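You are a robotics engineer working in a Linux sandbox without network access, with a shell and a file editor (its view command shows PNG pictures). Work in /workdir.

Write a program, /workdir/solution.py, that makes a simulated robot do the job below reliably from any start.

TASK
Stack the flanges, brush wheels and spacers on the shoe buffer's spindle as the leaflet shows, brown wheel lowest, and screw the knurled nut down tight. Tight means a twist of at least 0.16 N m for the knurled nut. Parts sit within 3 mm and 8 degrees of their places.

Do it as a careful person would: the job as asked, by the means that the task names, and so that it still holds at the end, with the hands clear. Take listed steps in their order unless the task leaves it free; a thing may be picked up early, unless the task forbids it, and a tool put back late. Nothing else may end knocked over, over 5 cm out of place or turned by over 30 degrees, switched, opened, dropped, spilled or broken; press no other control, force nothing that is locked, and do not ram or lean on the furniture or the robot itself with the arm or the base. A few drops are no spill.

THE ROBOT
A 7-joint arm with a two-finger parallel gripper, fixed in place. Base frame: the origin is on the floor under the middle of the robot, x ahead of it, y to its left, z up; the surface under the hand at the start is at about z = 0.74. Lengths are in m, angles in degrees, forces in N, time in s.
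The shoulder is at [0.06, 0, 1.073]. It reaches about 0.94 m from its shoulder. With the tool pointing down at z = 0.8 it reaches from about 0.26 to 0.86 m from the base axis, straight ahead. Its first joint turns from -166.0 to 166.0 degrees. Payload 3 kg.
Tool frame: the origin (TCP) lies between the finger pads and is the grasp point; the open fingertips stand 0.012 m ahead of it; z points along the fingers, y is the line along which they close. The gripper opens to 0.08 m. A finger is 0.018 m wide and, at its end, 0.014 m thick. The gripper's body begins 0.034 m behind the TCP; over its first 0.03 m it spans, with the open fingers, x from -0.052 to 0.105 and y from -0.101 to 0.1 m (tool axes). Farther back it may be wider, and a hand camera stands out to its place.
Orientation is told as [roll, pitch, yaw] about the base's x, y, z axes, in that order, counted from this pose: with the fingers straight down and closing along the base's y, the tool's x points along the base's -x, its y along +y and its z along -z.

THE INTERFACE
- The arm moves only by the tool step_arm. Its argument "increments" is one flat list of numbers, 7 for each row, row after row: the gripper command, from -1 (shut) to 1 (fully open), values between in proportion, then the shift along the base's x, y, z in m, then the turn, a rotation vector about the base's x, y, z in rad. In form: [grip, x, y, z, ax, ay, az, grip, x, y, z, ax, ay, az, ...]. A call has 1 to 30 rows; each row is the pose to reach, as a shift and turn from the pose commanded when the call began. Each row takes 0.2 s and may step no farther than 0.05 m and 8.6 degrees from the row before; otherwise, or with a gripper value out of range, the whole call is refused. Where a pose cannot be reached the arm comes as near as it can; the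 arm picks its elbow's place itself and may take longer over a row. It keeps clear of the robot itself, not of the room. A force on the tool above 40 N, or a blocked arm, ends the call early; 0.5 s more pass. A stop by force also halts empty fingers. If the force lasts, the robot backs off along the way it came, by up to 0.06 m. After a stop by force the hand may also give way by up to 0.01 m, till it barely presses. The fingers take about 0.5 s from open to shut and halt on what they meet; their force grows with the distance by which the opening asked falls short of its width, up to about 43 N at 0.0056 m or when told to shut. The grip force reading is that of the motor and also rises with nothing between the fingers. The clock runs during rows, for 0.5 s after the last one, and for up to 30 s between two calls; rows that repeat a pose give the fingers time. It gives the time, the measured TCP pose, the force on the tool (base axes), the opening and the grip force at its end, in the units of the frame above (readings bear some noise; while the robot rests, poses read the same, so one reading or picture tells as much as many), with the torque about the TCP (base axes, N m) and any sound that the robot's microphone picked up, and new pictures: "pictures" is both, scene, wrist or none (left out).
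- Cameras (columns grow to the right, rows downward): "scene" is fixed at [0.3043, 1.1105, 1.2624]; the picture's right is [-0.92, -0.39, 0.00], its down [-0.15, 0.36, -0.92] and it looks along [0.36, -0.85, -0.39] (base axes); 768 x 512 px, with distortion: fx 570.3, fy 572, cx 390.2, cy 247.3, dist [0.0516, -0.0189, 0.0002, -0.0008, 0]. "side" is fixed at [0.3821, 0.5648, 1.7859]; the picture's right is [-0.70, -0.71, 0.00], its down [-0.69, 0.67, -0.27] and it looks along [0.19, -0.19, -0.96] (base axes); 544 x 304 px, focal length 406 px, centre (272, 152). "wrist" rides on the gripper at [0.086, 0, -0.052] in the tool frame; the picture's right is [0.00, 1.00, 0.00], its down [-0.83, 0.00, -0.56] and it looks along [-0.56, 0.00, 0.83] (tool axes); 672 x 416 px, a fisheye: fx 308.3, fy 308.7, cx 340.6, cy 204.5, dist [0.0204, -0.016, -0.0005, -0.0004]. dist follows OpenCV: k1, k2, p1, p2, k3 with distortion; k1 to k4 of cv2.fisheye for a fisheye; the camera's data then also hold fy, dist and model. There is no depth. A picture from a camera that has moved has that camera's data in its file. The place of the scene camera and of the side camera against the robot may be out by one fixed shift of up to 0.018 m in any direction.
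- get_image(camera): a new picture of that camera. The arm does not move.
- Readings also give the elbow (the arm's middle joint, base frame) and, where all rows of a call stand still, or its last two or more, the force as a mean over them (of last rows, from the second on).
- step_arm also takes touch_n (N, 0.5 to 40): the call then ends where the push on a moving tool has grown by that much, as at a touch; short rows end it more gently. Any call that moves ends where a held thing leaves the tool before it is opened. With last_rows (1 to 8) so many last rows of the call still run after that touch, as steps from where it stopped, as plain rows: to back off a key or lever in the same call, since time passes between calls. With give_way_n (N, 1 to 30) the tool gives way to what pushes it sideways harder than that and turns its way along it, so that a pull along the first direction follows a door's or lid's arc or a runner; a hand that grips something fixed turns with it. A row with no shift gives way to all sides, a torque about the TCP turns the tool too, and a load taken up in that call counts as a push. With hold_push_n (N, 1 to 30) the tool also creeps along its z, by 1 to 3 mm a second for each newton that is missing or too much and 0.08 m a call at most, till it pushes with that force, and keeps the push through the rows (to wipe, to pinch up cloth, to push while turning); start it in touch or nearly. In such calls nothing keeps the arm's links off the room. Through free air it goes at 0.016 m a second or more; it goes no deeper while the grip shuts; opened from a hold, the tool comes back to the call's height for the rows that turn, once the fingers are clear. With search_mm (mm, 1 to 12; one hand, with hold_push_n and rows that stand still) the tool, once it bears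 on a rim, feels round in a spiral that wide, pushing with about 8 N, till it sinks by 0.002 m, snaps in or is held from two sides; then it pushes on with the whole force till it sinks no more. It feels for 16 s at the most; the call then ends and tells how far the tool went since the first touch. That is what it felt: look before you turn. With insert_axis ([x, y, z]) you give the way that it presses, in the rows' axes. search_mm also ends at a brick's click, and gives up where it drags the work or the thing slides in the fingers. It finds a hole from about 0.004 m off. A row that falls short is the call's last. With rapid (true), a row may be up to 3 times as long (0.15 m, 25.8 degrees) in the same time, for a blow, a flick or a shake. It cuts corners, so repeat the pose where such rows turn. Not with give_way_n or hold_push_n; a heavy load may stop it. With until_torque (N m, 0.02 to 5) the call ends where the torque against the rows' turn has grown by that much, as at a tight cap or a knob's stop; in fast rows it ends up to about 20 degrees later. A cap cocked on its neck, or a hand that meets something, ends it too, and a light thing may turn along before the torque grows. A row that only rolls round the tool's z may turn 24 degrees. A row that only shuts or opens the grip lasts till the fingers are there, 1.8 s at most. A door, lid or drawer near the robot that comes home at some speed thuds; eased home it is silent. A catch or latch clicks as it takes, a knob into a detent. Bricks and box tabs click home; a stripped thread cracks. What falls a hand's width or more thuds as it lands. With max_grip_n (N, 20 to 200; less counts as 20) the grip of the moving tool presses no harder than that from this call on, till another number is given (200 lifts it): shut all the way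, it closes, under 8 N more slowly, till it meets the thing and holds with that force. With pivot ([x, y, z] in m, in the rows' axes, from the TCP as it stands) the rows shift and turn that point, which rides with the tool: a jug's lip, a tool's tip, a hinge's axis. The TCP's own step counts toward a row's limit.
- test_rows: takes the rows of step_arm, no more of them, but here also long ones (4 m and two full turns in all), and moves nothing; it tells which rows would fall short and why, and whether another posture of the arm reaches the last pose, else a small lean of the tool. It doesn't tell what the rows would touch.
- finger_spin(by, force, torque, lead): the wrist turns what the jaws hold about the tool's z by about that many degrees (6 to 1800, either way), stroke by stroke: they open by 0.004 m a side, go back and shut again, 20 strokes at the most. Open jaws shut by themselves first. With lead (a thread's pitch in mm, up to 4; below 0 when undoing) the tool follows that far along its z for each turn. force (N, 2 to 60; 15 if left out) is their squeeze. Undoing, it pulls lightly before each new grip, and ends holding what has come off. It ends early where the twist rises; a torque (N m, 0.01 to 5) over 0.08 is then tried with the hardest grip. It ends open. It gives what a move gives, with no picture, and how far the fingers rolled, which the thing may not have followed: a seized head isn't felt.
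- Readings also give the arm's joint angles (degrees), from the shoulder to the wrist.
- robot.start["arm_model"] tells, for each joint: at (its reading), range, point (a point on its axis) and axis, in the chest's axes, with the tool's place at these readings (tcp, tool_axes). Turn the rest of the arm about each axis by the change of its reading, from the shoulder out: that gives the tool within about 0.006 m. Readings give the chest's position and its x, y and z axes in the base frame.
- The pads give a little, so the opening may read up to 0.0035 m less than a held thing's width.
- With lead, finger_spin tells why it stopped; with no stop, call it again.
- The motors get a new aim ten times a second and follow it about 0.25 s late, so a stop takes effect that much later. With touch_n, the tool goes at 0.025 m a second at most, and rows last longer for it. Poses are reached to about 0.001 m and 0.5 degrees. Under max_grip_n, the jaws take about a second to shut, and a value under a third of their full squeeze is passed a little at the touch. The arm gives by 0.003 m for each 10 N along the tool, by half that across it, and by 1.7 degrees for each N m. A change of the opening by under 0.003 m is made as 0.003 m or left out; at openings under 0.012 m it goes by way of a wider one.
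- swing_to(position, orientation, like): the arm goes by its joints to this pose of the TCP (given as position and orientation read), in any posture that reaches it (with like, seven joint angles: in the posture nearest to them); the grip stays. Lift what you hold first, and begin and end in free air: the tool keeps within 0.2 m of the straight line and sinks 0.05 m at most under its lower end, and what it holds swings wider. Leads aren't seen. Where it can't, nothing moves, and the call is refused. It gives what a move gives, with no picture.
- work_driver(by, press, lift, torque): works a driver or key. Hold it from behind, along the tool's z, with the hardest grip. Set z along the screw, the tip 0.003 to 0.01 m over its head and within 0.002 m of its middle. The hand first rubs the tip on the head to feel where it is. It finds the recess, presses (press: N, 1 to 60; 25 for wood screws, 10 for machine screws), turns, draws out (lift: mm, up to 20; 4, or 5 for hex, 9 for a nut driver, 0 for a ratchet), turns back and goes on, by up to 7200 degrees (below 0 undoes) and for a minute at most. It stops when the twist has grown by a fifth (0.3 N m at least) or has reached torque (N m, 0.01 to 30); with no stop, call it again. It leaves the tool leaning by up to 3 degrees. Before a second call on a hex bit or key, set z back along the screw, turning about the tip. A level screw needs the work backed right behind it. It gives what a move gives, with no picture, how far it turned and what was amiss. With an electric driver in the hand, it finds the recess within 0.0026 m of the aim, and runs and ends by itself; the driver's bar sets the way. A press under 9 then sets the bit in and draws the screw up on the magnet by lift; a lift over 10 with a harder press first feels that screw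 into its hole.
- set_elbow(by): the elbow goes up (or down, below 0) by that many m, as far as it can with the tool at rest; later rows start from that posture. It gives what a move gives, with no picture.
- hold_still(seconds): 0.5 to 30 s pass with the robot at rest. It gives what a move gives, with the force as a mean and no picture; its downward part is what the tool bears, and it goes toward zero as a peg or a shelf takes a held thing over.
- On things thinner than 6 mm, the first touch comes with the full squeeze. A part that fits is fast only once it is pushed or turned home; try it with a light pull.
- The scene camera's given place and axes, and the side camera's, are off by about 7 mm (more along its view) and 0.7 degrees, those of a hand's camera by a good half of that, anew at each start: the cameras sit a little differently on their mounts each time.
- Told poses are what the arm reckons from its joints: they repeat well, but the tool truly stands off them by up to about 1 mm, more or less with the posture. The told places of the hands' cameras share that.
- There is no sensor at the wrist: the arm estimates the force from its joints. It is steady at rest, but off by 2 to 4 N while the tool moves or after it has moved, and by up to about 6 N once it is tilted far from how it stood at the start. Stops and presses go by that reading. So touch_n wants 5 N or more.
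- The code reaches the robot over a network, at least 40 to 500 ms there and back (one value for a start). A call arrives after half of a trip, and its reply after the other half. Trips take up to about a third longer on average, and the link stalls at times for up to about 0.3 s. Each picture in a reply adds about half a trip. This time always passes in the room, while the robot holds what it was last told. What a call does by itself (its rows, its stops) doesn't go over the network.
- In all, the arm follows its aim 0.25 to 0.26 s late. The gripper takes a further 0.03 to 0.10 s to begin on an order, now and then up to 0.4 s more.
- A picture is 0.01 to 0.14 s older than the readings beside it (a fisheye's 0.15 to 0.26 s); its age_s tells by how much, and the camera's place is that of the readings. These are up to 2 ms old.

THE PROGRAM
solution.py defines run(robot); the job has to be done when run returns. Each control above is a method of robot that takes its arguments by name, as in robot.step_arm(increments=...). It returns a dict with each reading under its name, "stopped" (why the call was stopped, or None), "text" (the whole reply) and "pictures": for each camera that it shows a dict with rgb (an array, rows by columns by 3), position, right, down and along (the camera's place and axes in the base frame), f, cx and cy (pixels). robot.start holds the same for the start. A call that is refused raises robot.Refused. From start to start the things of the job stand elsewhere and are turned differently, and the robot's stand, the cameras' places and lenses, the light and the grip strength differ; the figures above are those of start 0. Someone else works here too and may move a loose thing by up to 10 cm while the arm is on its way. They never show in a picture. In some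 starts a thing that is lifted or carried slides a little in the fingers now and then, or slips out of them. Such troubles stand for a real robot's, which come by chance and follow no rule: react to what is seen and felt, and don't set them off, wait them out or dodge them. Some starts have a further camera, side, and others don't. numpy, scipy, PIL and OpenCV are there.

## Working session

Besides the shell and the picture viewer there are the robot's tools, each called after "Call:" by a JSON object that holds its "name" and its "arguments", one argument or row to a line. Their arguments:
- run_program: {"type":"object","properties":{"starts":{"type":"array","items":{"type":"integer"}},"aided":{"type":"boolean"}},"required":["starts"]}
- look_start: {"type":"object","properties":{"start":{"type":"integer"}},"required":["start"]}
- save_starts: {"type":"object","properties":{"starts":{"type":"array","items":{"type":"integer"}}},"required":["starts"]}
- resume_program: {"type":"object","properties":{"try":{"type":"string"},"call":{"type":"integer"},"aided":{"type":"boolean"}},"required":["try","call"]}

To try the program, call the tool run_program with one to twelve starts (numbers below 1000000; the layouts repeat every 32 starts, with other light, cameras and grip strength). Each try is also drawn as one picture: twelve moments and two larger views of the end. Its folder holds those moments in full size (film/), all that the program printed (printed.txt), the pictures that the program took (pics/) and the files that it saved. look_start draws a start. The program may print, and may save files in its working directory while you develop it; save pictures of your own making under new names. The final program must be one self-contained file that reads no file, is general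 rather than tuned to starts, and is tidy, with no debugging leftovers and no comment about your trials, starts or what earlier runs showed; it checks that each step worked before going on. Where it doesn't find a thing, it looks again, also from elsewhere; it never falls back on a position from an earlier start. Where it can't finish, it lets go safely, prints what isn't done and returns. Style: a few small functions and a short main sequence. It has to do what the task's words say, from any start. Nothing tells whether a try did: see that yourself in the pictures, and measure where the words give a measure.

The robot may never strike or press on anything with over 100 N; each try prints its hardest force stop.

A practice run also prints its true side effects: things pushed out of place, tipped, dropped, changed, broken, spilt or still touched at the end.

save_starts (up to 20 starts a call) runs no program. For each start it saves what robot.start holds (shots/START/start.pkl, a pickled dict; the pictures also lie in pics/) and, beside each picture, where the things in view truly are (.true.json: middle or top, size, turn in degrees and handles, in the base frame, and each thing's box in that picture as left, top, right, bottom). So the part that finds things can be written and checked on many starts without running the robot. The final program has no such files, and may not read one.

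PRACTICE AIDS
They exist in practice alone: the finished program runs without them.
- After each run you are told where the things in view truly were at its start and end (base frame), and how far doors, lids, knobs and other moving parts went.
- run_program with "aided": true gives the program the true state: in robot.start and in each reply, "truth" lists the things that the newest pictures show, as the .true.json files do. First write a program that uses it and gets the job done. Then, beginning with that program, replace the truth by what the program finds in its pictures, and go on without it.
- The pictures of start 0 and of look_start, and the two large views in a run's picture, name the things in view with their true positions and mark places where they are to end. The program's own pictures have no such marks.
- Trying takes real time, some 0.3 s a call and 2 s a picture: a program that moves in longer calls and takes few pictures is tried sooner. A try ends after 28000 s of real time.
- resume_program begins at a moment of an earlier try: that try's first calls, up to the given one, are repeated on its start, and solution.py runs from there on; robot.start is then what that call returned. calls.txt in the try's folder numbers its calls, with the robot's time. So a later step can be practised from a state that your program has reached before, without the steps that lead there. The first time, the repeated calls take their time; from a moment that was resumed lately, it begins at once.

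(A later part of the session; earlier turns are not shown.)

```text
truly, at the start (base frame, m): brass flange middle [0.661, 0.253, 0.744], turned -60.0 degrees; brown brush wheel middle [0.567, 0.23, 0.758], turned -36.0 degrees; spacer middle [0.749, 0.086, 0.745], turned -2.0 degrees; black brush wheel middle [0.419, 0.363, 0.758], turned -28.0 degrees; spacer middle [0.54, 0.585, 0.745], turned 68.0 degrees; cream wool wheel middle [0.383, 0.127, 0.758], turned -2.0 degrees; brass flange middle [0.75, 0.208, 0.744], turned 50.0 degrees; knurled nut middle [0.692, 0.322, 0.749], turned 109.0 degrees
truly, at the end (base frame, m): brass flange middle [0.661, 0.253, 0.744], turned -60.0 degrees; brown brush wheel middle [0.567, 0.23, 0.758], turned -36.0 degrees; spacer middle [0.749, 0.086, 0.745], turned -2.0 degrees; black brush wheel middle [0.419, 0.363, 0.758], turned -28.0 degrees; spacer middle [0.54, 0.585, 0.745], turned 68.0 degrees; cream wool wheel middle [0.383, 0.127, 0.758], turned -2.0 degrees; brass flange middle [0.75, 0.208, 0.744], turned 50.0 degrees; knurled nut middle [0.692, 0.322, 0.749], turned 109.0 degrees
69, 1.0696] y=-0.1 t=0.1 F=[0.6, 0.4, 0.4] Tz=0.21 w=0.0801 g=0 q=[33, -22, -8, 142, -3, 60, 28] 
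  PIC 0 []
  5 go<run p=[0.441, 0.3769, 1.0704] y=-0.1 t=-0.0 F=[-0.6, -0.9, 1.1] Tz=0.06 w=0.0801 g=0 q=[40, -2, 5, 121, 0, 61, 45] 
  PIC 1 []
  8 go<run p=[0.441, 0.5771, 1.0693] y=0.2 t=-0.1 F=[-1.0, -1.1, 0.9] Tz=-0.06 w=0.0801 g=0 q=[51, 26, 7, 82, -4, 72, 58] 
  PIC 2 []
  12 go<run p=[0.5909, 0.3766, 0.9705] y=-59.6 t=-0.1 F=[0.3, 0.8, 1.6] Tz=0.11 w=0.0801 g=0 q=[41, 23, -6, 102, 3, 55, 93] 
  PIC 3 []
  16 go<run p=[0.5918, 0.3772, 0.9706] y=30.1 t=0.2 F=[-0.3, 0.1, 0.3] Tz=-0.05 w=0.0801 g=0 q=[29, 24, 7, 102, -4, 55, 8] 
  PIC 4 []
  20 go<run p=[0.5909, 0.3776, 0.9695] y=120.6 t=-0.0 F=[-0.8, -0.2, 0.3] Tz=0.01 w=0.0801 g=0 q=[17, 25, 21, 101, -11, 56, -79] 
  PIC 5 []
  24 go<run p=[0.5903, 0.3767, 0.9703] y=210.4 t=0.0 F=[-0.9, -0.9, -0.4] Tz=-0.02 w=0.0801 g=0 q=[6, 27, 34, 101, -18, 57, -164] 
  PIC 6 []
free cream wool wheel 0.1358672568228647
  28 go<run p=[0.3832, 0.1276, 0.9693] y=196.5 t=-0.1 F=[0.7, 1.0, -0.1] Tz=0.02 w=0.0801 g=0 q=[-2, -29, 26, 162, 17, 46, -188] 
  30 go<run p=[0.3836, 0.1261, 0.8565] y=196.5 t=-0.1 F=[0.1, -0.1, 0.9] Tz=0.17 w=0.0801 g=0 q=[-6, -7, 30, 166, 9, 20, -181] 
  PIC 7 []
  34 go<run p=[0.3831, 0.127, 0.8565] y=106.2 t=0.1 F=[-1.4, 0.6, 0.5] Tz=0.01 w=0.0801 g=0 q=[-18, -8, 44, 166, 16, 21, -96] 
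  PIC 8 []
  38 go<run p=[0.3823, 0.1269, 0.8553] y=16.5 t=0.0 F=[0.5, -1.0, 0.0] Tz=-0.02 w=0.0801 g=0 q=[-32, -10, 59, 165, 24, 22, -11] 
  PIC 9 []
  42 go<run p=[0.3832, 0.1271, 0.8562] y=-73.5 t=-0.0 F=[-0.3, 0.0, 0.9] Tz=0.06 w=0.0801 g=0 q=[-47, -18, 78, 163, 42, 26, 66] 
  PIC 10 []
  45 go<run p=[0.3834, 0.1271, 0.7956] y=-73.4 t=0.0 F=[-0.4, -0.2, 1.8] Tz=0.16 w=0.0801 g=0 q=[-93, -18, 128, 159, 58, 17, 53] 
  PIC 11 []
  49 go<run p=[0.382, 0.1275, 0.7962] y=16.2 t=0.1 F=[-0.4, 0.2, 1.1] Tz=-0.01 w=0.0801 g=0 q=[-110, -12, 142, 162, 42, 11, -25] 
  PIC 12 []
  53 go<run p=[0.3841, 0.1266, 0.7967] y=106.5 t=-0.0 F=[-0.6, 0.9, 0.1] Tz=0.1 w=0.0801 g=0 q=[-112, -12, 144, 162, 40, 11, -114] 
  PIC 13 []
  58 go<run p=[0.3825, 0.127, 0.7957] y=196.3 t=-0.2 F=[-0.8, 0.3, 0.2] Tz=0.13 w=0.0801 g=0 q=[-116, -12, 147, 162, 38, 10, -202] 
  PIC 14 []
  59 go<run p=[0.3825, 0.1272, 0.7993] y=196.7 t=0.1 F=[-1.4, -0.4, -0.6] Tz=0.1 w=0.0801 g=0 q=[-113, -11, 144, 162, 34, 11, -199] 
  62 go<run p=[0.3831, 0.1269, 0.9705] y=196.3 t=-0.0 F=[-0.3, -0.3, -0.3] Tz=-0.1 w=0.0801 g=0 q=[-120, 35, 138, 161, -30, 50, -153]

start 4: the program ran to its end; ended at 55 s after 35 calls; force stops 0; side effects: none; picture: runs/006_start4/film.png
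truly, at the start (base frame, m): brass flange middle [0.373, 0.301, 0.744], turned 42.0 degrees; brown brush wheel middle [0.592, 0.117, 0.758], turned 118.0 degrees; spacer middle [0.696, -0.024, 0.745], turned 13.0 degrees; black brush wheel middle [0.518, 0.396, 0.758], turned -111.0 degrees; spacer middle [0.612, 0.423, 0.745], turned -74.0 degrees; cream wool wheel middle [0.476, 0.033, 0.758], turned -82.0 degrees; brass flange middle [0.725, 0.232, 0.744], turned 64.0 degrees; knurled nut middle [0.598, 0.483, 0.749], turned 75.0 degrees
truly, at the end (base frame, m): brass flange middle [0.373, 0.301, 0.744], turned 42.0 degrees; brown brush wheel middle [0.592, 0.117, 0.758], turned 118.0 degrees; spacer middle [0.696, -0.024, 0.745], turned 13.0 degrees; black brush wheel middle [0.518, 0.396, 0.758], turned -111.0 degrees; spacer middle [0.612, 0.423, 0.745], turned -74.0 degrees; cream wool wheel middle [0.476, 0.033, 0.758], turned -82.0 degrees; brass flange middle [0.725, 0.232, 0.744], turned 64.0 degrees; knurled nut middle [0.598, 0.483, 0.749], turned 75.0 degrees
08] y=-67.9 t=-0.2 F=[0.9, -1.2, -0.3] Tz=0.15 w=0.0801 g=0 q=[15, 15, 13, 114, -4, 51, 98] 
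  PIC 3 []
  13 go<run p=[0.5931, 0.2742, 0.9694] y=22.2 t=0.1 F=[1.5, -0.8, -1.6] Tz=-0.05 w=0.0801 g=0 q=[6, 16, 23, 114, -8, 51, 10] 
  PIC 4 []
  16 go<run p=[0.5927, 0.2724, 0.9706] y=111.9 t=-0.1 F=[-0.5, 0.5, -0.1] Tz=0.04 w=0.0801 g=0 q=[-5, 18, 34, 114, -12, 51, -76] 
  PIC 5 []
  20 go<run p=[0.5929, 0.2722, 0.9702] y=202.3 t=-0.0 F=[0.4, -0.5, 0.1] Tz=0.15 w=0.0801 g=0 q=[-19, 22, 49, 114, -21, 53, -161] 
  PIC 6 []
free brass flange 0.07177466041006578
  23 go<run p=[0.373, 0.302, 0.9697] y=218.6 t=0.1 F=[-0.2, -0.8, -0.2] Tz=0.1 w=0.0801 g=0 q=[-14, -19, 58, 146, 23, 47, -192] 
  24 go<run p=[0.3734, 0.3007, 0.8282] y=219.1 t=0.1 F=[-0.8, -0.7, -0.7] Tz=-0.01 w=0.0801 g=0 q=[-12, 18, 49, 148, -35, 24, -150] 
  PIC 7 []
  28 go<run p=[0.3727, 0.3012, 0.8283] y=128.7 t=0.0 F=[0.2, -0.4, 0.2] Tz=0.06 w=0.0801 g=0 q=[6, 13, 34, 149, -20, 21, -70] 
  PIC 8 []
  32 go<run p=[0.3727, 0.3012, 0.8278] y=39.1 t=-0.0 F=[-0.8, -0.4, -0.3] Tz=-0.06 w=0.0801 g=0 q=[23, 11, 19, 150, -11, 20, 13] 
  PIC 9 []
  36 go<run p=[0.3727, 0.3009, 0.8276] y=-51.3 t=-0.1 F=[-0.5, -0.3, -0.9] Tz=0.12 w=0.0801 g=0 q=[38, 11, 6, 150, -3, 20, 97] 
  PIC 10 []
  37 go<run p=[0.3735, 0.3005, 0.7681] y=-51.2 t=-0.0 F=[1.2, 0.5, 0.2] Tz=-0.01 w=0.0801 g=0 q=[40, 22, 3, 148, -6, 11, 99] 
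  PIC 11 []
  41 go<run p=[0.3736, 0.3011, 0.7677] y=39.1 t=0.3 F=[0.8, -0.1, 0.5] Tz=0.2 w=0.0801 g=0 q=[21, 23, 17, 146, -32, 13, 28] 
  PIC 12 []
  44 go<run p=[0.3725, 0.3009, 0.7683] y=129.1 t=-0.2 F=[0.6, 1.1, -2.5] Tz=0.01 w=0.0801 g=0 q=[0, 28, 34, 144, -51, 20, -48] 
  PIC 13 []
  48 go<run p=[0.3727, 0.3013, 0.7682] y=218.8 t=-0.1 F=[0.5, -1.7, -0.8] Tz=0.17 w=0.0801 g=0 q=[-13, 35, 46, 142, -64, 27, -129] 
  PIC 14 []
  50 go<run p=[0.3734, 0.3004, 0.8] y=218.7 t=-0.1 F=[0.7, -1.1, -1.7] Tz=0.12 w=0.0801 g=0 q=[-19, 30, 54, 144, -57, 29, -135] 
  51 go<run p=[0.3727, 0.3015, 0.7579] y=219.0 t=0.3 F=[0.1, -0.8, 0.7] Tz=0.12 w=0.0801 g=0 q=[-12, 37, 45, 141, -67, 28, -128] 
  53 shift<run p=[0.3727, 0.3016, 0.7523] y=218.9 t=0.3 F=[-0.2, -1.4, -0.8] Tz=0.23 w=0.0801 g=0 q=[-11, 38, 44, 140, -68, 27, -127] stopped in row 9: the force on the tool changed by as much as was asked; the commanded pose now lies on the row's line, as far along as the tool got
TABLE 0.7403
  55 go<run p=[0.3729, 0.3014, 0.9697] y=219.1 t=-0.1 F=[1.0, 0.9, -0.5] Tz=0.22 w=0.0801 g=0 q=[-66, 30, 110, 145, -37, 52, -148]

start 5: the program ran to its end; ended at 47 s after 33 calls; force stops 0; side effects: none; picture: runs/006_start5/film.png
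truly, at the start (base frame, m): brass flange middle [0.403, 0.451, 0.744], turned -106.0 degrees; brown brush wheel middle [0.597, 0.332, 0.758], turned -45.0 degrees; spacer middle [0.401, 0.568, 0.745], turned 73.0 degrees; black brush wheel middle [0.672, 0.542, 0.758], turned -13.0 degrees; spacer middle [0.496, 0.342, 0.745], turned 68.0 degrees; cream wool wheel middle [0.521, 0.689, 0.758], turned -117.0 degrees; brass flange middle [0.487, 0.431, 0.744], turned 142.0 degrees; knurled nut middle [0.429, 0.734, 0.749], turned -94.0 degrees
truly, at the end (base frame, m): brass flange middle [0.403, 0.451, 0.744], turned -106.0 degrees; brown brush wheel middle [0.597, 0.332, 0.758], turned -45.0 degrees; spacer middle [0.401, 0.568, 0.745], turned 73.0 degrees; black brush wheel middle [0.672, 0.542, 0.758], turned -13.0 degrees; spacer middle [0.496, 0.342, 0.745], turned 68.0 degrees; cream wool wheel middle [0.521, 0.689, 0.758], turned -117.0 degrees; brass flange middle [0.487, 0.431, 0.744], turned 142.0 degrees; knurled nut middle [0.429, 0.734, 0.749], turned -94.0 degrees
5741, 0.2486, 1.0696] y=45.0 t=-0.0 F=[0.5, 0.0, -0.9] Tz=-0.02 w=0.0801 g=0 q=[20, 4, 6, 114, 0, 62, -19] 
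  PIC 0 []
  4 go<run p=[0.4328, 0.3897, 1.0701] y=45.0 t=-0.0 F=[1.1, -3.1, -0.3] Tz=-0.06 w=0.0801 g=0 q=[30, -1, 16, 120, 0, 61, 1] 
  PIC 1 []
  6 go<run p=[0.2913, 0.5316, 1.0699] y=45.0 t=-0.0 F=[0.2, -1.8, 0.8] Tz=-0.19 w=0.0801 g=0 q=[41, 6, 26, 112, -3, 63, 24] 
  PIC 2 []
  10 go<run p=[0.5396, 0.4954, 0.9699] y=-48.7 t=-0.1 F=[-1.4, -0.9, -1.2] Tz=0.16 w=0.0801 g=0 q=[40, 30, 8, 91, -4, 59, 97] 
  PIC 3 []
  13 go<run p=[0.5389, 0.4966, 0.9705] y=40.6 t=-0.0 F=[0.4, 0.2, 0.5] Tz=0.0 w=0.0801 g=0 q=[28, 32, 22, 91, -13, 60, 13] 
  PIC 4 []
  16 go<run p=[0.5393, 0.4952, 0.9699] y=131.0 t=-0.1 F=[-0.3, -1.2, -0.4] Tz=-0.11 w=0.0801 g=0 q=[17, 35, 36, 90, -23, 62, -72] 
  PIC 5 []
  20 go<run p=[0.539, 0.4969, 0.9706] y=221.0 t=0.3 F=[2.3, -1.1, -1.6] Tz=-0.05 w=0.0801 g=0 q=[8, 42, 50, 89, -34, 66, -156] 
  PIC 6 []
free brown brush wheel 0.02395409129691667
  21 go<run p=[0.5969, 0.3317, 0.9696] y=206.8 t=0.1 F=[0.4, -0.5, 1.7] Tz=-0.14 w=0.0801 g=0 q=[-13, 30, 51, 106, -27, 58, -158] 
  23 go<run p=[0.5968, 0.3324, 0.8561] y=206.9 t=-0.1 F=[1.1, -0.6, -1.9] Tz=-0.06 w=0.0801 g=0 q=[-8, 41, 43, 107, -38, 48, -152] 
  PIC 7 []
  26 go<run p=[0.5974, 0.3318, 0.8558] y=116.5 t=-0.1 F=[1.5, -2.1, 0.0] Tz=-0.04 w=0.0801 g=0 q=[6, 34, 28, 108, -23, 42, -70] 
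  PIC 8 []
  30 go<run p=[0.5969, 0.3316, 0.856] y=27.0 t=-0.0 F=[-0.6, -1.2, -2.2] Tz=-0.18 w=0.0801 g=0 q=[21, 31, 11, 109, -9, 40, 10] 
  PIC 9 []
  33 go<run p=[0.5967, 0.3321, 0.856] y=-63.4 t=-0.0 F=[-1.4, -0.9, -2.1] Tz=0.0 w=0.0801 g=0 q=[37, 31, -5, 109, 4, 40, 92] 
  PIC 10 []
  34 go<run p=[0.597, 0.3324, 0.7963] y=-63.3 t=-0.0 F=[2.1, -1.6, 0.6] Tz=0.07 w=0.0801 g=0 q=[36, 38, -5, 108, 5, 35, 92] 
  PIC 11 []
  38 go<run p=[0.5971, 0.332, 0.7961] y=26.8 t=0.1 F=[0.6, -1.5, -1.8] Tz=0.06 w=0.0801 g=0 q=[20, 38, 12, 108, -13, 35, 14] 
  PIC 12 []
  41 go<run p=[0.5968, 0.3317, 0.7959] y=116.6 t=-0.2 F=[2.1, -0.7, -0.5] Tz=0.06 w=0.0801 g=0 q=[4, 42, 28, 107, -31, 39, -65] 
  PIC 13 []
  44 go<run p=[0.5969, 0.3318, 0.796] y=206.7 t=-0.2 F=[0.3, -1.2, -1.2] Tz=0.21 w=0.0801 g=0 q=[-8, 49, 43, 105, -47, 45, -146] 
  PIC 14 []
  45 go<run p=[0.5975, 0.3322, 0.7995] y=206.6 t=0.5 F=[0.7, -2.7, -0.8] Tz=-0.14 w=0.0801 g=0 q=[-9, 49, 44, 105, -46, 46, -147] 
  47 go<run p=[0.5968, 0.3317, 0.9704] y=207.2 t=-0.1 F=[-0.2, 0.2, -1.4] Tz=0.06 w=0.0801 g=0 q=[-19, 34, 58, 105, -34, 60, -154]

start 6: the program ran to its end; ended at 51 s after 35 calls; force stops 0; side effects: none; picture: runs/006_start6/film.png
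truly, at the start (base frame, m): brass flange middle [0.73, 0.162, 0.744], turned -81.0 degrees; brown brush wheel middle [0.688, 0.028, 0.758], turned 6.0 degrees; spacer middle [0.502, 0.111, 0.745], turned 179.0 degrees; black brush wheel middle [0.585, 0.503, 0.758], turned -123.0 degrees; spacer middle [0.44, 0.524, 0.745], turned 36.0 degrees; cream wool wheel middle [0.593, 0.096, 0.758], turned -3.0 degrees; brass flange middle [0.687, 0.293, 0.744], turned -58.0 degrees; knurled nut middle [0.494, 0.398, 0.749], turned 52.0 degrees
truly, at the end (base frame, m): brass flange middle [0.73, 0.162, 0.744], turned -81.0 degrees; brown brush wheel middle [0.688, 0.028, 0.758], turned 6.0 degrees; spacer middle [0.502, 0.111, 0.745], turned 179.0 degrees; black brush wheel middle [0.585, 0.503, 0.758], turned -123.0 degrees; spacer middle [0.44, 0.524, 0.745], turned 36.0 degrees; cream wool wheel middle [0.593, 0.096, 0.758], turned -3.0 degrees; brass flange middle [0.687, 0.293, 0.744], turned -58.0 degrees; knurled nut middle [0.494, 0.398, 0.749], turned 52.0 degrees
=[0.587, 0.2676, 0.9697] y=-68.0 t=-0.0 F=[0.5, -0.4, -0.3] Tz=-0.09 w=0.0801 g=0 q=[28, 14, -1, 116, 0, 51, 95] 
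  PIC 3 []
  12 go<run p=[0.5867, 0.2681, 0.9701] y=22.0 t=0.1 F=[0.0, -0.8, -0.7] Tz=0.03 w=0.0801 g=0 q=[19, 14, 9, 116, -2, 50, 7] 
  PIC 4 []
  16 go<run p=[0.5869, 0.2678, 0.9701] y=111.9 t=-0.1 F=[0.8, 0.2, -0.4] Tz=-0.05 w=0.0801 g=0 q=[9, 15, 18, 116, -6, 50, -81] 
  PIC 5 []
  19 go<run p=[0.587, 0.2681, 0.97] y=201.8 t=0.2 F=[1.6, -0.6, -2.0] Tz=-0.02 w=0.0801 g=0 q=[2, 15, 26, 116, -9, 51, -169] 
  PIC 6 []
free spacer 0.06208391590555036
  22 go<run p=[0.4402, 0.5242, 0.9704] y=229.2 t=-0.4 F=[1.7, -0.1, -1.3] Tz=-0.12 w=0.0801 g=0 q=[22, 27, 36, 102, -19, 56, -163] 
  23 go<run p=[0.4401, 0.5236, 0.8296] y=229.1 t=0.1 F=[-0.8, -0.2, -1.0] Tz=0.07 w=0.0801 g=0 q=[28, 40, 28, 104, -27, 43, -158] 
  PIC 7 []
  27 go<run p=[0.4402, 0.5239, 0.8307] y=139.1 t=0.1 F=[1.3, 0.1, -1.1] Tz=0.02 w=0.0801 g=0 q=[42, 37, 13, 104, -12, 40, -78] 
  PIC 8 []
  30 go<run p=[0.4399, 0.5246, 0.8296] y=49.0 t=-0.0 F=[-1.0, 0.5, -2.1] Tz=-0.01 w=0.0801 g=0 q=[58, 36, -4, 105, 4, 39, 3] 
  PIC 9 []
  33 go<run p=[0.4397, 0.5234, 0.8301] y=-41.2 t=-0.3 F=[1.0, 0.8, -0.1] Tz=0.03 w=0.0801 g=0 q=[73, 38, -20, 104, 20, 41, 83] 
  PIC 10 []
  35 go<run p=[0.4402, 0.5242, 0.7695] y=-40.6 t=0.1 F=[0.5, -0.4, -0.2] Tz=-0.01 w=0.0801 g=0 q=[72, 45, -19, 102, 23, 37, 80] 
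  PIC 11 []
  38 go<run p=[0.4398, 0.5243, 0.7703] y=49.1 t=0.3 F=[-0.5, 0.0, -0.9] Tz=-0.14 w=0.0801 g=0 q=[55, 43, -1, 103, 1, 34, 4] 
  PIC 12 []
  41 go<run p=[0.4405, 0.524, 0.7699] y=139.1 t=-0.2 F=[0.0, 1.3, -1.5] Tz=-0.17 w=0.0801 g=0 q=[39, 44, 16, 102, -19, 36, -73] 
  PIC 13 []
  44 go<run p=[0.4402, 0.5242, 0.7704] y=228.8 t=0.1 F=[-0.7, 0.3, -2.0] Tz=-0.12 w=0.0801 g=0 q=[25, 49, 31, 101, -37, 41, -152] 
  PIC 14 []
  46 go<run p=[0.4397, 0.5238, 0.7994] y=229.3 t=-0.2 F=[0.0, -0.5, -1.2] Tz=-0.14 w=0.0801 g=0 q=[23, 46, 33, 103, -36, 42, -154] 
  47 go<run p=[0.4396, 0.5242, 0.7582] y=228.8 t=0.1 F=[-0.7, 0.1, -0.8] Tz=-0.1 w=0.0801 g=0 q=[26, 51, 30, 100, -38, 40, -152] 
  49 shift<run p=[0.4396, 0.5245, 0.753] y=228.8 t=0.1 F=[-0.8, 0.0, 0.8] Tz=0.09 w=0.0801 g=0 q=[26, 51, 30, 100, -38, 40, -152] stopped in row 9: the force on the tool changed by as much as was asked; the commanded pose now lies on the row's line, as far along as the tool got
TABLE 0.741
  51 go<run p=[0.44, 0.5231, 0.9697] y=229.3 t=0.2 F=[0.1, -0.2, 0.3] Tz=0.01 w=0.0801 g=0 q=[16, 30, 44, 102, -24, 58, -160]

start 7: the program ran to its end; ended at 58 s after 35 calls; force stops 0; side effects: none; picture: runs/006_start7/film.png
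truly, at the start (base frame, m): brass flange middle [0.481, 0.358, 0.744], turned -173.0 degrees; brown brush wheel middle [0.855, 0.26, 0.758], turned 148.0 degrees; spacer middle [0.667, 0.369, 0.745], turned -129.0 degrees; black brush wheel middle [0.391, 0.675, 0.758], turned -177.0 degrees; spacer middle [0.408, 0.579, 0.745], turned -61.0 degrees; cream wool wheel middle [0.498, 0.622, 0.758], turned -100.0 degrees; brass flange middle [0.632, 0.285, 0.744], turned -180.0 degrees; knurled nut middle [0.702, 0.533, 0.749], turned 171.0 degrees
truly, at the end (base frame, m): brass flange middle [0.481, 0.358, 0.744], turned -173.0 degrees; brown brush wheel middle [0.855, 0.26, 0.758], turned 148.0 degrees; spacer middle [0.667, 0.369, 0.745], turned -129.0 degrees; black brush wheel middle [0.391, 0.675, 0.758], turned -177.0 degrees; spacer middle [0.408, 0.579, 0.745], turned -61.0 degrees; cream wool wheel middle [0.498, 0.622, 0.758], turned -100.0 degrees; brass flange middle [0.632, 0.285, 0.744], turned -180.0 degrees; knurled nut middle [0.702, 0.533, 0.749], turned 171.0 degrees; leaflet middle [0.765, 0.72, 0.873], turned -48.0 degrees
4] 
  PIC 2 []
  11 go<run p=[0.5701, 0.4682, 0.9703] y=-52.7 t=0.1 F=[1.2, -0.1, -0.8] Tz=0.11 w=0.0801 g=0 q=[58, 32, -19, 90, 11, 60, 89] 
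  PIC 3 []
  15 go<run p=[0.5694, 0.4669, 0.9694] y=37.6 t=-0.1 F=[1.1, -0.6, -0.2] Tz=-0.1 w=0.0801 g=0 q=[47, 31, -5, 90, 3, 59, 4] 
  PIC 4 []
  18 go<run p=[0.5705, 0.4671, 0.9704] y=127.7 t=0.1 F=[-0.5, -0.2, -0.5] Tz=0.09 w=0.0801 g=0 q=[35, 31, 9, 90, -5, 60, -82] 
  PIC 5 []
  22 go<run p=[0.5705, 0.4665, 0.9695] y=217.3 t=-0.1 F=[0.8, 0.6, 0.1] Tz=0.1 w=0.0801 g=0 q=[23, 33, 24, 90, -15, 60, -166] 
  PIC 6 []
free spacer 0.02249358953285091
  24 go<run p=[0.4074, 0.5791, 0.9709] y=234.1 t=0.1 F=[1.5, -0.7, 1.0] Tz=0.02 w=0.0801 g=0 q=[34, 31, 30, 94, -17, 59, -165] 
  26 go<run p=[0.4079, 0.579, 0.829] y=234.1 t=0.2 F=[1.9, 0.2, 0.5] Tz=0.01 w=0.0801 g=0 q=[37, 44, 25, 96, -24, 46, -161] 
  PIC 7 []
  30 go<run p=[0.4079, 0.5789, 0.8305] y=143.6 t=-0.3 F=[1.1, -0.6, -0.2] Tz=-0.05 w=0.0801 g=0 q=[51, 40, 9, 97, -9, 43, -79] 
  PIC 8 []
  33 go<run p=[0.4082, 0.579, 0.8305] y=54.2 t=-0.1 F=[0.9, 0.1, 0.3] Tz=0.06 w=0.0801 g=0 q=[66, 40, -8, 97, 7, 43, 0] 
  PIC 9 []
  37 go<run p=[0.4076, 0.5791, 0.8294] y=-36.1 t=0.2 F=[0.5, 0.4, -1.6] Tz=0.06 w=0.0801 g=0 q=[81, 44, -26, 96, 24, 46, 81] 
  PIC 10 []
  39 go<run p=[0.4083, 0.5791, 0.7698] y=-36.1 t=-0.0 F=[1.8, 0.1, 0.6] Tz=0.12 w=0.0801 g=0 q=[79, 50, -22, 94, 26, 41, 80] 
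  PIC 11 []
  42 go<run p=[0.4079, 0.5792, 0.7703] y=54.3 t=-0.1 F=[0.2, -1.1, 0.8] Tz=0.08 w=0.0801 g=0 q=[65, 47, -6, 95, 7, 38, 1] 
  PIC 12 []
  46 go<run p=[0.4082, 0.5783, 0.77] y=143.8 t=-0.1 F=[-0.3, -0.3, -0.2] Tz=0.0 w=0.0801 g=0 q=[49, 48, 11, 95, -13, 39, -77] 
  PIC 13 []
  50 go<run p=[0.4085, 0.5794, 0.7699] y=234.0 t=0.2 F=[1.3, 0.3, 0.5] Tz=0.12 w=0.0801 g=0 q=[35, 52, 27, 94, -32, 43, -157] 
  PIC 14 []
  51 go<run p=[0.4079, 0.579, 0.8004] y=233.9 t=0.1 F=[0.4, -0.1, -0.5] Tz=-0.11 w=0.0801 g=0 q=[34, 48, 29, 95, -30, 45, -158] 
  53 go<run p=[0.4073, 0.5792, 0.7574] y=233.9 t=-0.2 F=[0.5, 0.6, 0.9] Tz=-0.08 w=0.0801 g=0 q=[35, 53, 27, 94, -32, 41, -156] 
  55 shift<run p=[0.4073, 0.5791, 0.7524] y=233.9 t=-0.2 F=[0.2, 0.5, 1.3] Tz=-0.06 w=0.0801 g=0 q=[36, 53, 26, 93, -33, 41, -156] stopped in row 11: the force on the tool changed by as much as was asked; the commanded pose now lies on the row's line, as far along as the tool got
TABLE 0.7404
  57 go<run p=[0.4087, 0.579, 0.9698] y=233.8 t=0.1 F=[1.1, -0.7, 0.0] Tz=-0.04 w=0.0801 g=0 q=[28, 33, 37, 94, -23, 61, -162]

start 8: the program ran to its end; ended at 64 s after 35 calls; force stops 0; side effects: none; picture: runs/006_start8/film.png
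truly, at the start (base frame, m): brass flange middle [0.527, 0.641, 0.744], turned -46.0 degrees; brown brush wheel middle [0.552, 0.299, 0.758], turned 51.0 degrees; spacer middle [0.344, 0.468, 0.745], turned -177.0 degrees; black brush wheel middle [0.408, 0.721, 0.758], turned -61.0 degrees; spacer middle [0.417, 0.407, 0.745], turned -84.0 degrees; cream wool wheel middle [0.594, 0.563, 0.758], turned 32.0 degrees; brass flange middle [0.461, 0.205, 0.744], turned -63.0 degrees; knurled nut middle [0.488, 0.584, 0.749], turned 21.0 degrees
truly, at the end (base frame, m): brass flange middle [0.527, 0.641, 0.744], turned -46.0 degrees; brown brush wheel middle [0.552, 0.299, 0.758], turned 51.0 degrees; spacer middle [0.344, 0.468, 0.745], turned -177.0 degrees; black brush wheel middle [0.408, 0.721, 0.758], turned -61.0 degrees; spacer middle [0.417, 0.407, 0.745], turned -84.0 degrees; cream wool wheel middle [0.594, 0.563, 0.758], turned 32.0 degrees; brass flange middle [0.461, 0.205, 0.744], turned -63.0 degrees; knurled nut middle [0.488, 0.584, 0.749], turned 21.0 degrees
go<run p=[0.5036, 0.4629, 0.9699] y=-48.6 t=0.1 F=[1.6, 1.7, -0.3] Tz=-0.02 w=0.0800 g=0 q=[71, 24, -27, 104, 13, 55, 87] 
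  PIC 3 []
  16 go<run p=[0.5038, 0.4626, 0.97] y=41.3 t=-0.1 F=[1.5, 0.7, 0.2] Tz=-0.05 w=0.0800 g=0 q=[59, 22, -14, 104, 6, 54, 1] 
  PIC 4 []
  20 go<run p=[0.503, 0.4622, 0.9699] y=131.2 t=0.1 F=[0.7, 1.4, 1.1] Tz=-0.03 w=0.0800 g=0 q=[48, 22, -2, 104, 1, 54, -86] 
  PIC 5 []
  24 go<run p=[0.5038, 0.4623, 0.9705] y=221.3 t=0.1 F=[-0.1, 1.8, 0.8] Tz=-0.05 w=0.0800 g=0 q=[35, 22, 12, 104, -6, 54, -172] 
  PIC 6 []
free brass flange 0.055831953283592015
  27 go<run p=[0.4609, 0.2048, 0.9702] y=201.8 t=0.1 F=[-0.1, 2.4, -0.4] Tz=-0.03 w=0.0800 g=0 q=[22, -8, 5, 144, 1, 44, -176] 
  29 go<run p=[0.4611, 0.2051, 0.8276] y=201.9 t=-0.1 F=[-0.4, 2.4, -0.2] Tz=0.03 w=0.0800 g=0 q=[26, 12, 1, 147, -2, 21, -174] 
  PIC 7 []
  33 go<run p=[0.4611, 0.2056, 0.8279] y=112.4 t=-0.2 F=[0.8, 1.7, 1.6] Tz=0.05 w=0.0800 g=0 q=[38, 13, -10, 147, 6, 21, -89] 
  PIC 8 []
  38 go<run p=[0.4607, 0.2052, 0.8281] y=22.1 t=0.1 F=[1.8, 0.9, -1.0] Tz=0.08 w=0.0800 g=0 q=[58, 14, -28, 146, 17, 22, -7] 
  PIC 9 []
  42 go<run p=[0.4612, 0.2043, 0.8274] y=-68.0 t=-0.0 F=[2.0, 1.5, 0.8] Tz=-0.06 w=0.0800 g=0 q=[74, 18, -42, 146, 31, 24, 73] 
  PIC 10 []
  44 go<run p=[0.461, 0.2053, 0.7687] y=-67.9 t=-0.1 F=[0.7, 1.5, 1.5] Tz=-0.06 w=0.0800 g=0 q=[64, 28, -29, 142, 44, 19, 63] 
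  PIC 11 []
  48 go<run p=[0.4614, 0.2051, 0.7683] y=22.3 t=-0.1 F=[2.1, 1.9, 1.0] Tz=0.01 w=0.0800 g=0 q=[45, 24, -13, 144, 22, 14, -12] 
  PIC 12 []
  52 go<run p=[0.4609, 0.2053, 0.7682] y=112.1 t=0.1 F=[0.5, 2.8, 0.6] Tz=-0.03 w=0.0800 g=0 q=[24, 23, 2, 145, -4, 13, -82] 
  PIC 13 []
  56 go<run p=[0.4605, 0.2048, 0.7676] y=202.1 t=-0.1 F=[0.1, 3.8, 0.0] Tz=-0.04 w=0.0800 g=0 q=[4, 25, 18, 143, -29, 15, -154] 
  PIC 14 []
  57 go<run p=[0.4609, 0.2047, 0.7989] y=202.0 t=0.3 F=[0.7, 2.8, -0.3] Tz=-0.01 w=0.0800 g=0 q=[-1, 19, 23, 145, -24, 19, -157] 
  59 go<run p=[0.4614, 0.2048, 0.7585] y=202.0 t=0.0 F=[1.3, 2.5, 0.4] Tz=0.13 w=0.0800 g=0 q=[4, 26, 17, 143, -31, 14, -152] 
  62 shift<run p=[0.4608, 0.205, 0.7522] y=202.0 t=0.0 F=[2.0, 1.2, 2.0] Tz=0.14 w=0.0800 g=0 q=[5, 28, 16, 142, -32, 13, -151] stopped in row 9: the force on the tool changed by as much as was asked; the commanded pose now lies on the row's line, as far along as the tool got
TABLE 0.7402
  64 go<run p=[0.4611, 0.2051, 0.9701] y=202.0 t=-0.1 F=[2.3, 0.8, -0.9] Tz=0.02 w=0.0800 g=0 q=[-10, -10, 37, 144, 9, 44, -181]

start 9: the program ran to its end; ended at 60 s after 35 calls; force stops 0; side effects: none; picture: runs/006_start9/film.png
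truly, at the start (base frame, m): brass flange middle [0.42, 0.345, 0.744], turned 60.0 degrees; brown brush wheel middle [0.609, 0.158, 0.758], turned 6.0 degrees; spacer middle [0.32, 0.46, 0.745], turned -149.0 degrees; black brush wheel middle [0.513, 0.512, 0.758], turned 23.0 degrees; spacer middle [0.633, 0.445, 0.745], turned 124.0 degrees; cream wool wheel middle [0.652, 0.248, 0.758], turned 127.0 degrees; brass flange middle [0.548, 0.277, 0.744], turned -102.0 degrees; knurled nut middle [0.414, 0.619, 0.749], turned 124.0 degrees
truly, at the end (base frame, m): brass flange middle [0.42, 0.345, 0.744], turned 60.0 degrees; brown brush wheel middle [0.609, 0.158, 0.758], turned 6.0 degrees; spacer middle [0.32, 0.46, 0.745], turned -149.0 degrees; black brush wheel middle [0.513, 0.512, 0.758], turned 23.0 degrees; spacer middle [0.633, 0.445, 0.745], turned 124.0 degrees; cream wool wheel middle [0.652, 0.248, 0.758], turned 127.0 degrees; brass flange middle [0.548, 0.277, 0.744], turned -102.0 degrees; knurled nut middle [0.414, 0.619, 0.749], turned 124.0 degrees; leaflet middle [0.689, 0.681, 0.873], turned -37.0 degrees
=[0.5083, 0.3981, 0.9704] y=-53.2 t=-0.1 F=[-1.5, -0.7, 0.1] Tz=0.0 w=0.0802 g=0 q=[63, 16, -22, 114, 8, 52, 89] 
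  PIC 3 []
  15 go<run p=[0.5087, 0.3978, 0.97] y=36.4 t=0.2 F=[0.0, -0.4, -0.3] Tz=-0.16 w=0.0802 g=0 q=[51, 15, -10, 114, 4, 50, 3] 
  PIC 4 []
  19 go<run p=[0.5086, 0.3969, 0.9703] y=126.6 t=-0.1 F=[0.2, -1.4, 0.6] Tz=-0.12 w=0.0802 g=0 q=[43, 15, -2, 114, 1, 51, -85] 
  PIC 5 []
  23 go<run p=[0.5084, 0.3977, 0.9696] y=216.5 t=0.1 F=[-0.3, -0.7, 0.2] Tz=-0.12 w=0.0802 g=0 q=[32, 15, 10, 114, -3, 51, -173] 
  PIC 6 []
free spacer 0.04859128883211361
  25 go<run p=[0.3192, 0.46, 0.9702] y=235.3 t=-0.4 F=[0.7, -1.1, 0.4] Tz=-0.11 w=0.0802 g=0 q=[40, 4, 21, 130, -2, 46, -173] 
  27 go<run p=[0.3208, 0.4598, 0.8296] y=235.7 t=0.2 F=[0.2, -1.2, 0.3] Tz=0.0 w=0.0802 g=0 q=[44, 22, 15, 131, -11, 28, -167] 
  PIC 7 []
  31 go<run p=[0.3197, 0.4605, 0.8302] y=145.3 t=0.1 F=[-0.3, -1.4, 0.4] Tz=-0.07 w=0.0802 g=0 q=[61, 21, -1, 132, 1, 28, -85] 
  PIC 8 []
  34 go<run p=[0.3198, 0.4597, 0.8298] y=55.8 t=-0.2 F=[0.4, -1.3, -0.2] Tz=-0.13 w=0.0802 g=0 q=[78, 22, -16, 131, 13, 29, -5] 
  PIC 9 []
  38 go<run p=[0.3206, 0.4608, 0.8301] y=-34.6 t=0.1 F=[-0.5, -0.7, 0.2] Tz=-0.07 w=0.0802 g=0 q=[96, 26, -34, 130, 28, 31, 76] 
  PIC 10 []
  40 go<run p=[0.3201, 0.4595, 0.77] y=-34.5 t=0.1 F=[0.0, -1.2, -0.8] Tz=0.01 w=0.0802 g=0 q=[90, 34, -26, 128, 35, 25, 71] 
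  PIC 11 []
  44 go<run p=[0.3197, 0.4597, 0.7702] y=55.7 t=0.1 F=[-0.5, -2.5, -0.3] Tz=-0.08 w=0.0802 g=0 q=[73, 30, -11, 130, 14, 21, -5] 
  PIC 12 []
  48 go<run p=[0.3198, 0.46, 0.7698] y=145.5 t=-0.2 F=[0.9, -1.5, 0.9] Tz=0.1 w=0.0802 g=0 q=[53, 30, 6, 130, -9, 21, -78] 
  PIC 13 []
  52 go<run p=[0.3203, 0.4603, 0.77] y=235.3 t=0.3 F=[-0.6, -1.4, 0.5] Tz=-0.01 w=0.0802 g=0 q=[34, 33, 23, 128, -31, 25, -153] 
  PIC 14 []
  53 go<run p=[0.3202, 0.4597, 0.7997] y=235.7 t=-0.2 F=[0.1, -1.4, 0.2] Tz=-0.19 w=0.0802 g=0 q=[31, 28, 26, 130, -28, 27, -155] 
  55 go<run p=[0.3194, 0.4602, 0.7584] y=235.6 t=0.1 F=[-0.8, -1.8, -0.2] Tz=-0.04 w=0.0802 g=0 q=[34, 35, 22, 128, -32, 23, -152] 
  57 shift<run p=[0.32, 0.4602, 0.7524] y=235.5 t=0.1 F=[-0.3, -1.2, 0.1] Tz=-0.04 w=0.0802 g=0 q=[35, 35, 22, 127, -33, 23, -152] stopped in row 10: the force on the tool changed by as much as was asked; the commanded pose now lies on the row's line, as far along as the tool got
TABLE 0.7404
  60 go<run p=[0.3191, 0.4596, 0.97] y=235.6 t=-0.0 F=[-0.2, -0.9, -0.3] Tz=-0.12 w=0.0802 g=0 q=[18, 6, 43, 130, -5, 46, -171]

start 10: the program ran to its end; ended at 52 s after 33 calls; force stops 0; side effects: none; picture: runs/006_start10/film.png
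truly, at the start (base frame, m): brass flange middle [0.715, 0.098, 0.744], turned -37.0 degrees; brown brush wheel middle [0.475, -0.479, 0.758], turned -167.0 degrees; spacer middle [0.496, -0.239, 0.745], turned -161.0 degrees; black brush wheel middle [0.553, -0.02, 0.758], turned 58.0 degrees; spacer middle [0.738, -0.058, 0.745], turned 17.0 degrees; cream wool wheel middle [0.564, -0.397, 0.758], turned 51.0 degrees; brass flange middle [0.618, -0.534, 0.744], turned -34.0 degrees; knurled nut middle [0.661, -0.323, 0.749], turned 99.0 degrees
truly, at the end (base frame, m): brass flange middle [0.715, 0.098, 0.744], turned -37.0 degrees; brown brush wheel middle [0.475, -0.479, 0.758], turned -167.0 degrees; spacer middle [0.496, -0.239, 0.745], turned -161.0 degrees; black brush wheel middle [0.553, -0.02, 0.758], turned 58.0 degrees; spacer middle [0.738, -0.058, 0.745], turned 17.0 degrees; cream wool wheel middle [0.564, -0.397, 0.758], turned 51.0 degrees; brass flange middle [0.618, -0.534, 0.744], turned -34.0 degrees; knurled nut middle [0.661, -0.323, 0.749], turned 99.0 degrees; leaflet middle [0.896, -0.105, 0.873], turned -94.0 degrees
[0.4397, -0.0309, 1.0698] y=0.0 t=-0.1 F=[-0.3, -0.2, 1.6] Tz=0.05 w=0.0799 g=0 q=[-4, -29, -1, 148, -1, 61, -4] 
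  PIC 0 []
  4 go<run p=[0.4404, -0.2316, 1.0703] y=-0.0 t=-0.1 F=[1.2, 3.7, 1.5] Tz=0.0 w=0.0799 g=0 q=[-13, -18, -18, 138, -6, 60, -26] 
  PIC 1 []
  6 go<run p=[0.4397, -0.4304, 1.0697] y=0.0 t=-0.0 F=[-1.7, 1.1, 0.4] Tz=0.03 w=0.0799 g=0 q=[-20, 5, -30, 113, 3, 63, -51] 
  PIC 2 []
  11 go<run p=[0.59, -0.2312, 0.9695] y=-118.5 t=0.3 F=[-1.4, -0.5, 1.9] Tz=0.04 w=0.0799 g=0 q=[0, 13, -25, 119, 7, 50, 90] 
  PIC 3 []
  14 go<run p=[0.5902, -0.2311, 0.9707] y=-28.6 t=-0.3 F=[-0.9, 1.1, 1.1] Tz=0.04 w=0.0799 g=0 q=[-9, 12, -15, 119, 4, 50, 2] 
  PIC 4 []
  18 go<run p=[0.5899, -0.2314, 0.9703] y=61.7 t=0.2 F=[-0.4, 2.0, 2.1] Tz=0.05 w=0.0799 g=0 q=[-17, 12, -6, 119, 2, 50, -87] 
  PIC 5 []
  22 go<run p=[0.5903, -0.2297, 0.9698] y=151.3 t=-0.1 F=[0.0, 0.2, 0.5] Tz=0.07 w=0.0799 g=0 q=[-25, 12, 2, 119, 0, 49, -174] 
  PIC 6 []
free black brush wheel 0.06421951358361358
  24 go<run p=[0.553, -0.0208, 0.9699] y=172.8 t=0.1 F=[-0.2, -1.0, 1.0] Tz=0.06 w=0.0799 g=0 q=[-14, -1, 12, 136, 1, 45, -176] 
  25 go<run p=[0.5526, -0.0197, 0.8563] y=172.8 t=-0.0 F=[0.1, 0.2, 1.9] Tz=0.0 w=0.0799 g=0 q=[-14, 13, 11, 139, -5, 28, -171] 
  PIC 7 []
  29 go<run p=[0.5526, -0.0203, 0.8553] y=82.8 t=0.2 F=[-0.4, 0.6, 0.8] Tz=0.01 w=0.0799 g=0 q=[-2, 13, -1, 139, 1, 28, -86] 
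  PIC 8 []
  33 go<run p=[0.5536, -0.0192, 0.8561] y=-7.4 t=-0.3 F=[-1.1, 1.9, 2.5] Tz=-0.07 w=0.0799 g=0 q=[11, 13, -13, 138, 6, 29, 1] 
  PIC 9 []
  36 go<run p=[0.5532, -0.0205, 0.856] y=-97.7 t=-0.0 F=[-0.3, 0.7, 2.2] Tz=-0.06 w=0.0799 g=0 q=[27, 15, -28, 138, 14, 29, 85] 
  PIC 10 []
  38 go<run p=[0.5524, -0.0202, 0.796] y=-97.1 t=-0.0 F=[1.5, 0.3, 2.6] Tz=0.15 w=0.0799 g=0 q=[22, 24, -21, 137, 23, 22, 78] 
  PIC 11 []
  42 go<run p=[0.5531, -0.0199, 0.7961] y=-7.2 t=0.3 F=[0.7, 1.5, -0.5] Tz=0.08 w=0.0799 g=0 q=[3, 22, -4, 138, 5, 20, 2] 
  PIC 12 []
  45 go<run p=[0.5534, -0.0201, 0.7963] y=82.8 t=-0.3 F=[0.6, 2.4, 1.2] Tz=-0.05 w=0.0799 g=0 q=[-17, 23, 12, 137, -14, 21, -75] 
  PIC 13 []
  49 go<run p=[0.5535, -0.02, 0.7963] y=172.8 t=0.3 F=[-1.2, 0.6, 0.5] Tz=0.0 w=0.0799 g=0 q=[-37, 26, 30, 136, -32, 25, -152] 
  PIC 14 []
  50 go<run p=[0.5527, -0.0201, 0.7996] y=172.7 t=-0.4 F=[-1.2, 1.7, 0.9] Tz=-0.01 w=0.0799 g=0 q=[-37, 26, 30, 136, -32, 24, -152] 
  52 go<run p=[0.5522, -0.0194, 0.9702] y=172.7 t=-0.0 F=[-0.7, 0.8, 1.7] Tz=0.01 w=0.0799 g=0 q=[-49, -2, 47, 136, 2, 45, -176]

start 11: the program ran to its end; ended at 54 s after 33 calls; force stops 0; side effects: none; picture: runs/006_start11/film.png
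truly, at the start (base frame, m): brass flange middle [0.705, -0.392, 0.744], turned 23.0 degrees; brown brush wheel middle [0.393, -0.715, 0.758], turned -98.0 degrees; spacer middle [0.261, -0.531, 0.745], turned -62.0 degrees; black brush wheel middle [0.45, -0.394, 0.758], turned 151.0 degrees; spacer middle [0.472, -0.621, 0.745], turned -88.0 degrees; cream wool wheel middle [0.278, -0.821, 0.758], turned 70.0 degrees; brass flange middle [0.278, -0.671, 0.744], turned -76.0 degrees; knurled nut middle [0.361, -0.492, 0.749], turned -98.0 degrees
truly, at the end (base frame, m): brass flange middle [0.705, -0.392, 0.744], turned 23.0 degrees; brown brush wheel middle [0.393, -0.715, 0.758], turned -98.0 degrees; spacer middle [0.261, -0.531, 0.745], turned -62.0 degrees; black brush wheel middle [0.45, -0.394, 0.758], turned 151.0 degrees; spacer middle [0.472, -0.621, 0.745], turned -88.0 degrees; cream wool wheel middle [0.278, -0.821, 0.758], turned 70.0 degrees; brass flange middle [0.278, -0.671, 0.744], turned -76.0 degrees; knurled nut middle [0.361, -0.492, 0.749], turned -98.0 degrees
.1 F=[-0.9, 1.1, 1.1] Tz=0.01 w=0.0800 g=0 q=[-54, -7, 12, 127, 1, 60, 2] 
  PIC 0 []
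  5 go<run p=[0.2967, -0.4787, 1.0704] y=-45.1 t=-0.1 F=[-0.4, 0.6, -0.5] Tz=0.09 w=0.0800 g=0 q=[-62, -2, -1, 121, 0, 61, -19] 
  PIC 1 []
  7 go<run p=[0.1556, -0.621, 1.0703] y=-45.1 t=-0.0 F=[0.0, 1.9, -1.5] Tz=0.05 w=0.0800 g=0 q=[-76, 14, -6, 100, 1, 66, -37] 
  PIC 2 []
  12 go<run p=[0.4033, -0.5844, 0.9696] y=-154.7 t=0.2 F=[-1.6, 0.6, -1.1] Tz=0.1 w=0.0800 g=0 q=[-48, 29, -13, 94, 7, 58, 91] 
  PIC 3 []
  15 go<run p=[0.4024, -0.5857, 0.9705] y=-64.5 t=0.2 F=[-0.3, -0.2, -0.8] Tz=0.05 w=0.0800 g=0 q=[-61, 28, 1, 94, 0, 57, 5] 
  PIC 4 []
  19 go<run p=[0.4033, -0.5851, 0.9699] y=25.1 t=-0.3 F=[1.1, 0.2, -0.2] Tz=0.01 w=0.0800 g=0 q=[-72, 29, 15, 94, -9, 58, -79] 
  PIC 5 []
  23 go<run p=[0.4036, -0.5846, 0.9697] y=115.5 t=0.2 F=[-0.8, -0.1, 0.4] Tz=0.07 w=0.0800 g=0 q=[-84, 32, 30, 94, -18, 60, -164] 
  PIC 6 []
free black brush wheel 0.046697649223318205
  25 go<run p=[0.4491, -0.3936, 0.9697] y=129.8 t=-0.2 F=[-0.8, -1.1, -0.6] Tz=0.16 w=0.0800 g=0 q=[-87, 11, 42, 124, -10, 48, -168] 
  26 go<run p=[0.4502, -0.3943, 0.8565] y=129.7 t=0.1 F=[-0.6, 0.2, 0.1] Tz=-0.02 w=0.0800 g=0 q=[-80, 25, 34, 126, -23, 36, -159] 
  PIC 7 []
  30 go<run p=[0.4499, -0.3942, 0.8558] y=39.6 t=-0.2 F=[-1.4, -0.4, 0.1] Tz=0.07 w=0.0800 g=0 q=[-64, 22, 18, 126, -12, 34, -76] 
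  PIC 8 []
  34 go<run p=[0.4506, -0.394, 0.8561] y=-50.3 t=0.2 F=[-1.7, -1.0, -0.9] Tz=0.12 w=0.0800 g=0 q=[-47, 20, 2, 127, -1, 33, 6] 
  PIC 9 []
  37 go<run p=[0.4497, -0.3933, 0.856] y=-140.2 t=0.1 F=[-0.2, 0.1, -1.0] Tz=0.12 w=0.0800 g=0 q=[-32, 21, -13, 126, 8, 33, 89] 
  PIC 10 []
  39 go<run p=[0.4496, -0.3946, 0.7957] y=-140.2 t=-0.3 F=[1.0, 0.8, -0.2] Tz=0.03 w=0.0800 g=0 q=[-35, 29, -9, 125, 11, 27, 87] 
  PIC 11 []
  43 go<run p=[0.4503, -0.3942, 0.7964] y=-50.6 t=0.2 F=[-0.2, -1.1, -1.4] Tz=-0.12 w=0.0800 g=0 q=[-53, 29, 7, 125, -9, 26, 12] 
  PIC 12 []
  46 go<run p=[0.4502, -0.3937, 0.7962] y=40.0 t=-0.1 F=[0.0, -1.0, -0.5] Tz=0.1 w=0.0800 g=0 q=[-72, 32, 25, 124, -27, 29, -67] 
  PIC 13 []
  50 go<run p=[0.4498, -0.3941, 0.7958] y=129.7 t=-0.1 F=[-1.5, 0.6, -0.5] Tz=0.13 w=0.0800 g=0 q=[-87, 38, 40, 123, -44, 35, -146] 
  PIC 14 []
  52 go<run p=[0.4497, -0.394, 0.8002] y=129.6 t=0.1 F=[-0.7, 0.5, -2.6] Tz=0.09 w=0.0800 g=0 q=[-88, 37, 40, 123, -43, 35, -146] 
  54 go<run p=[0.4505, -0.3941, 0.9698] y=129.7 t=0.1 F=[-1.0, -1.0, -1.6] Tz=-0.01 w=0.0800 g=0 q=[-105, 17, 62, 123, -20, 50, -161]
```

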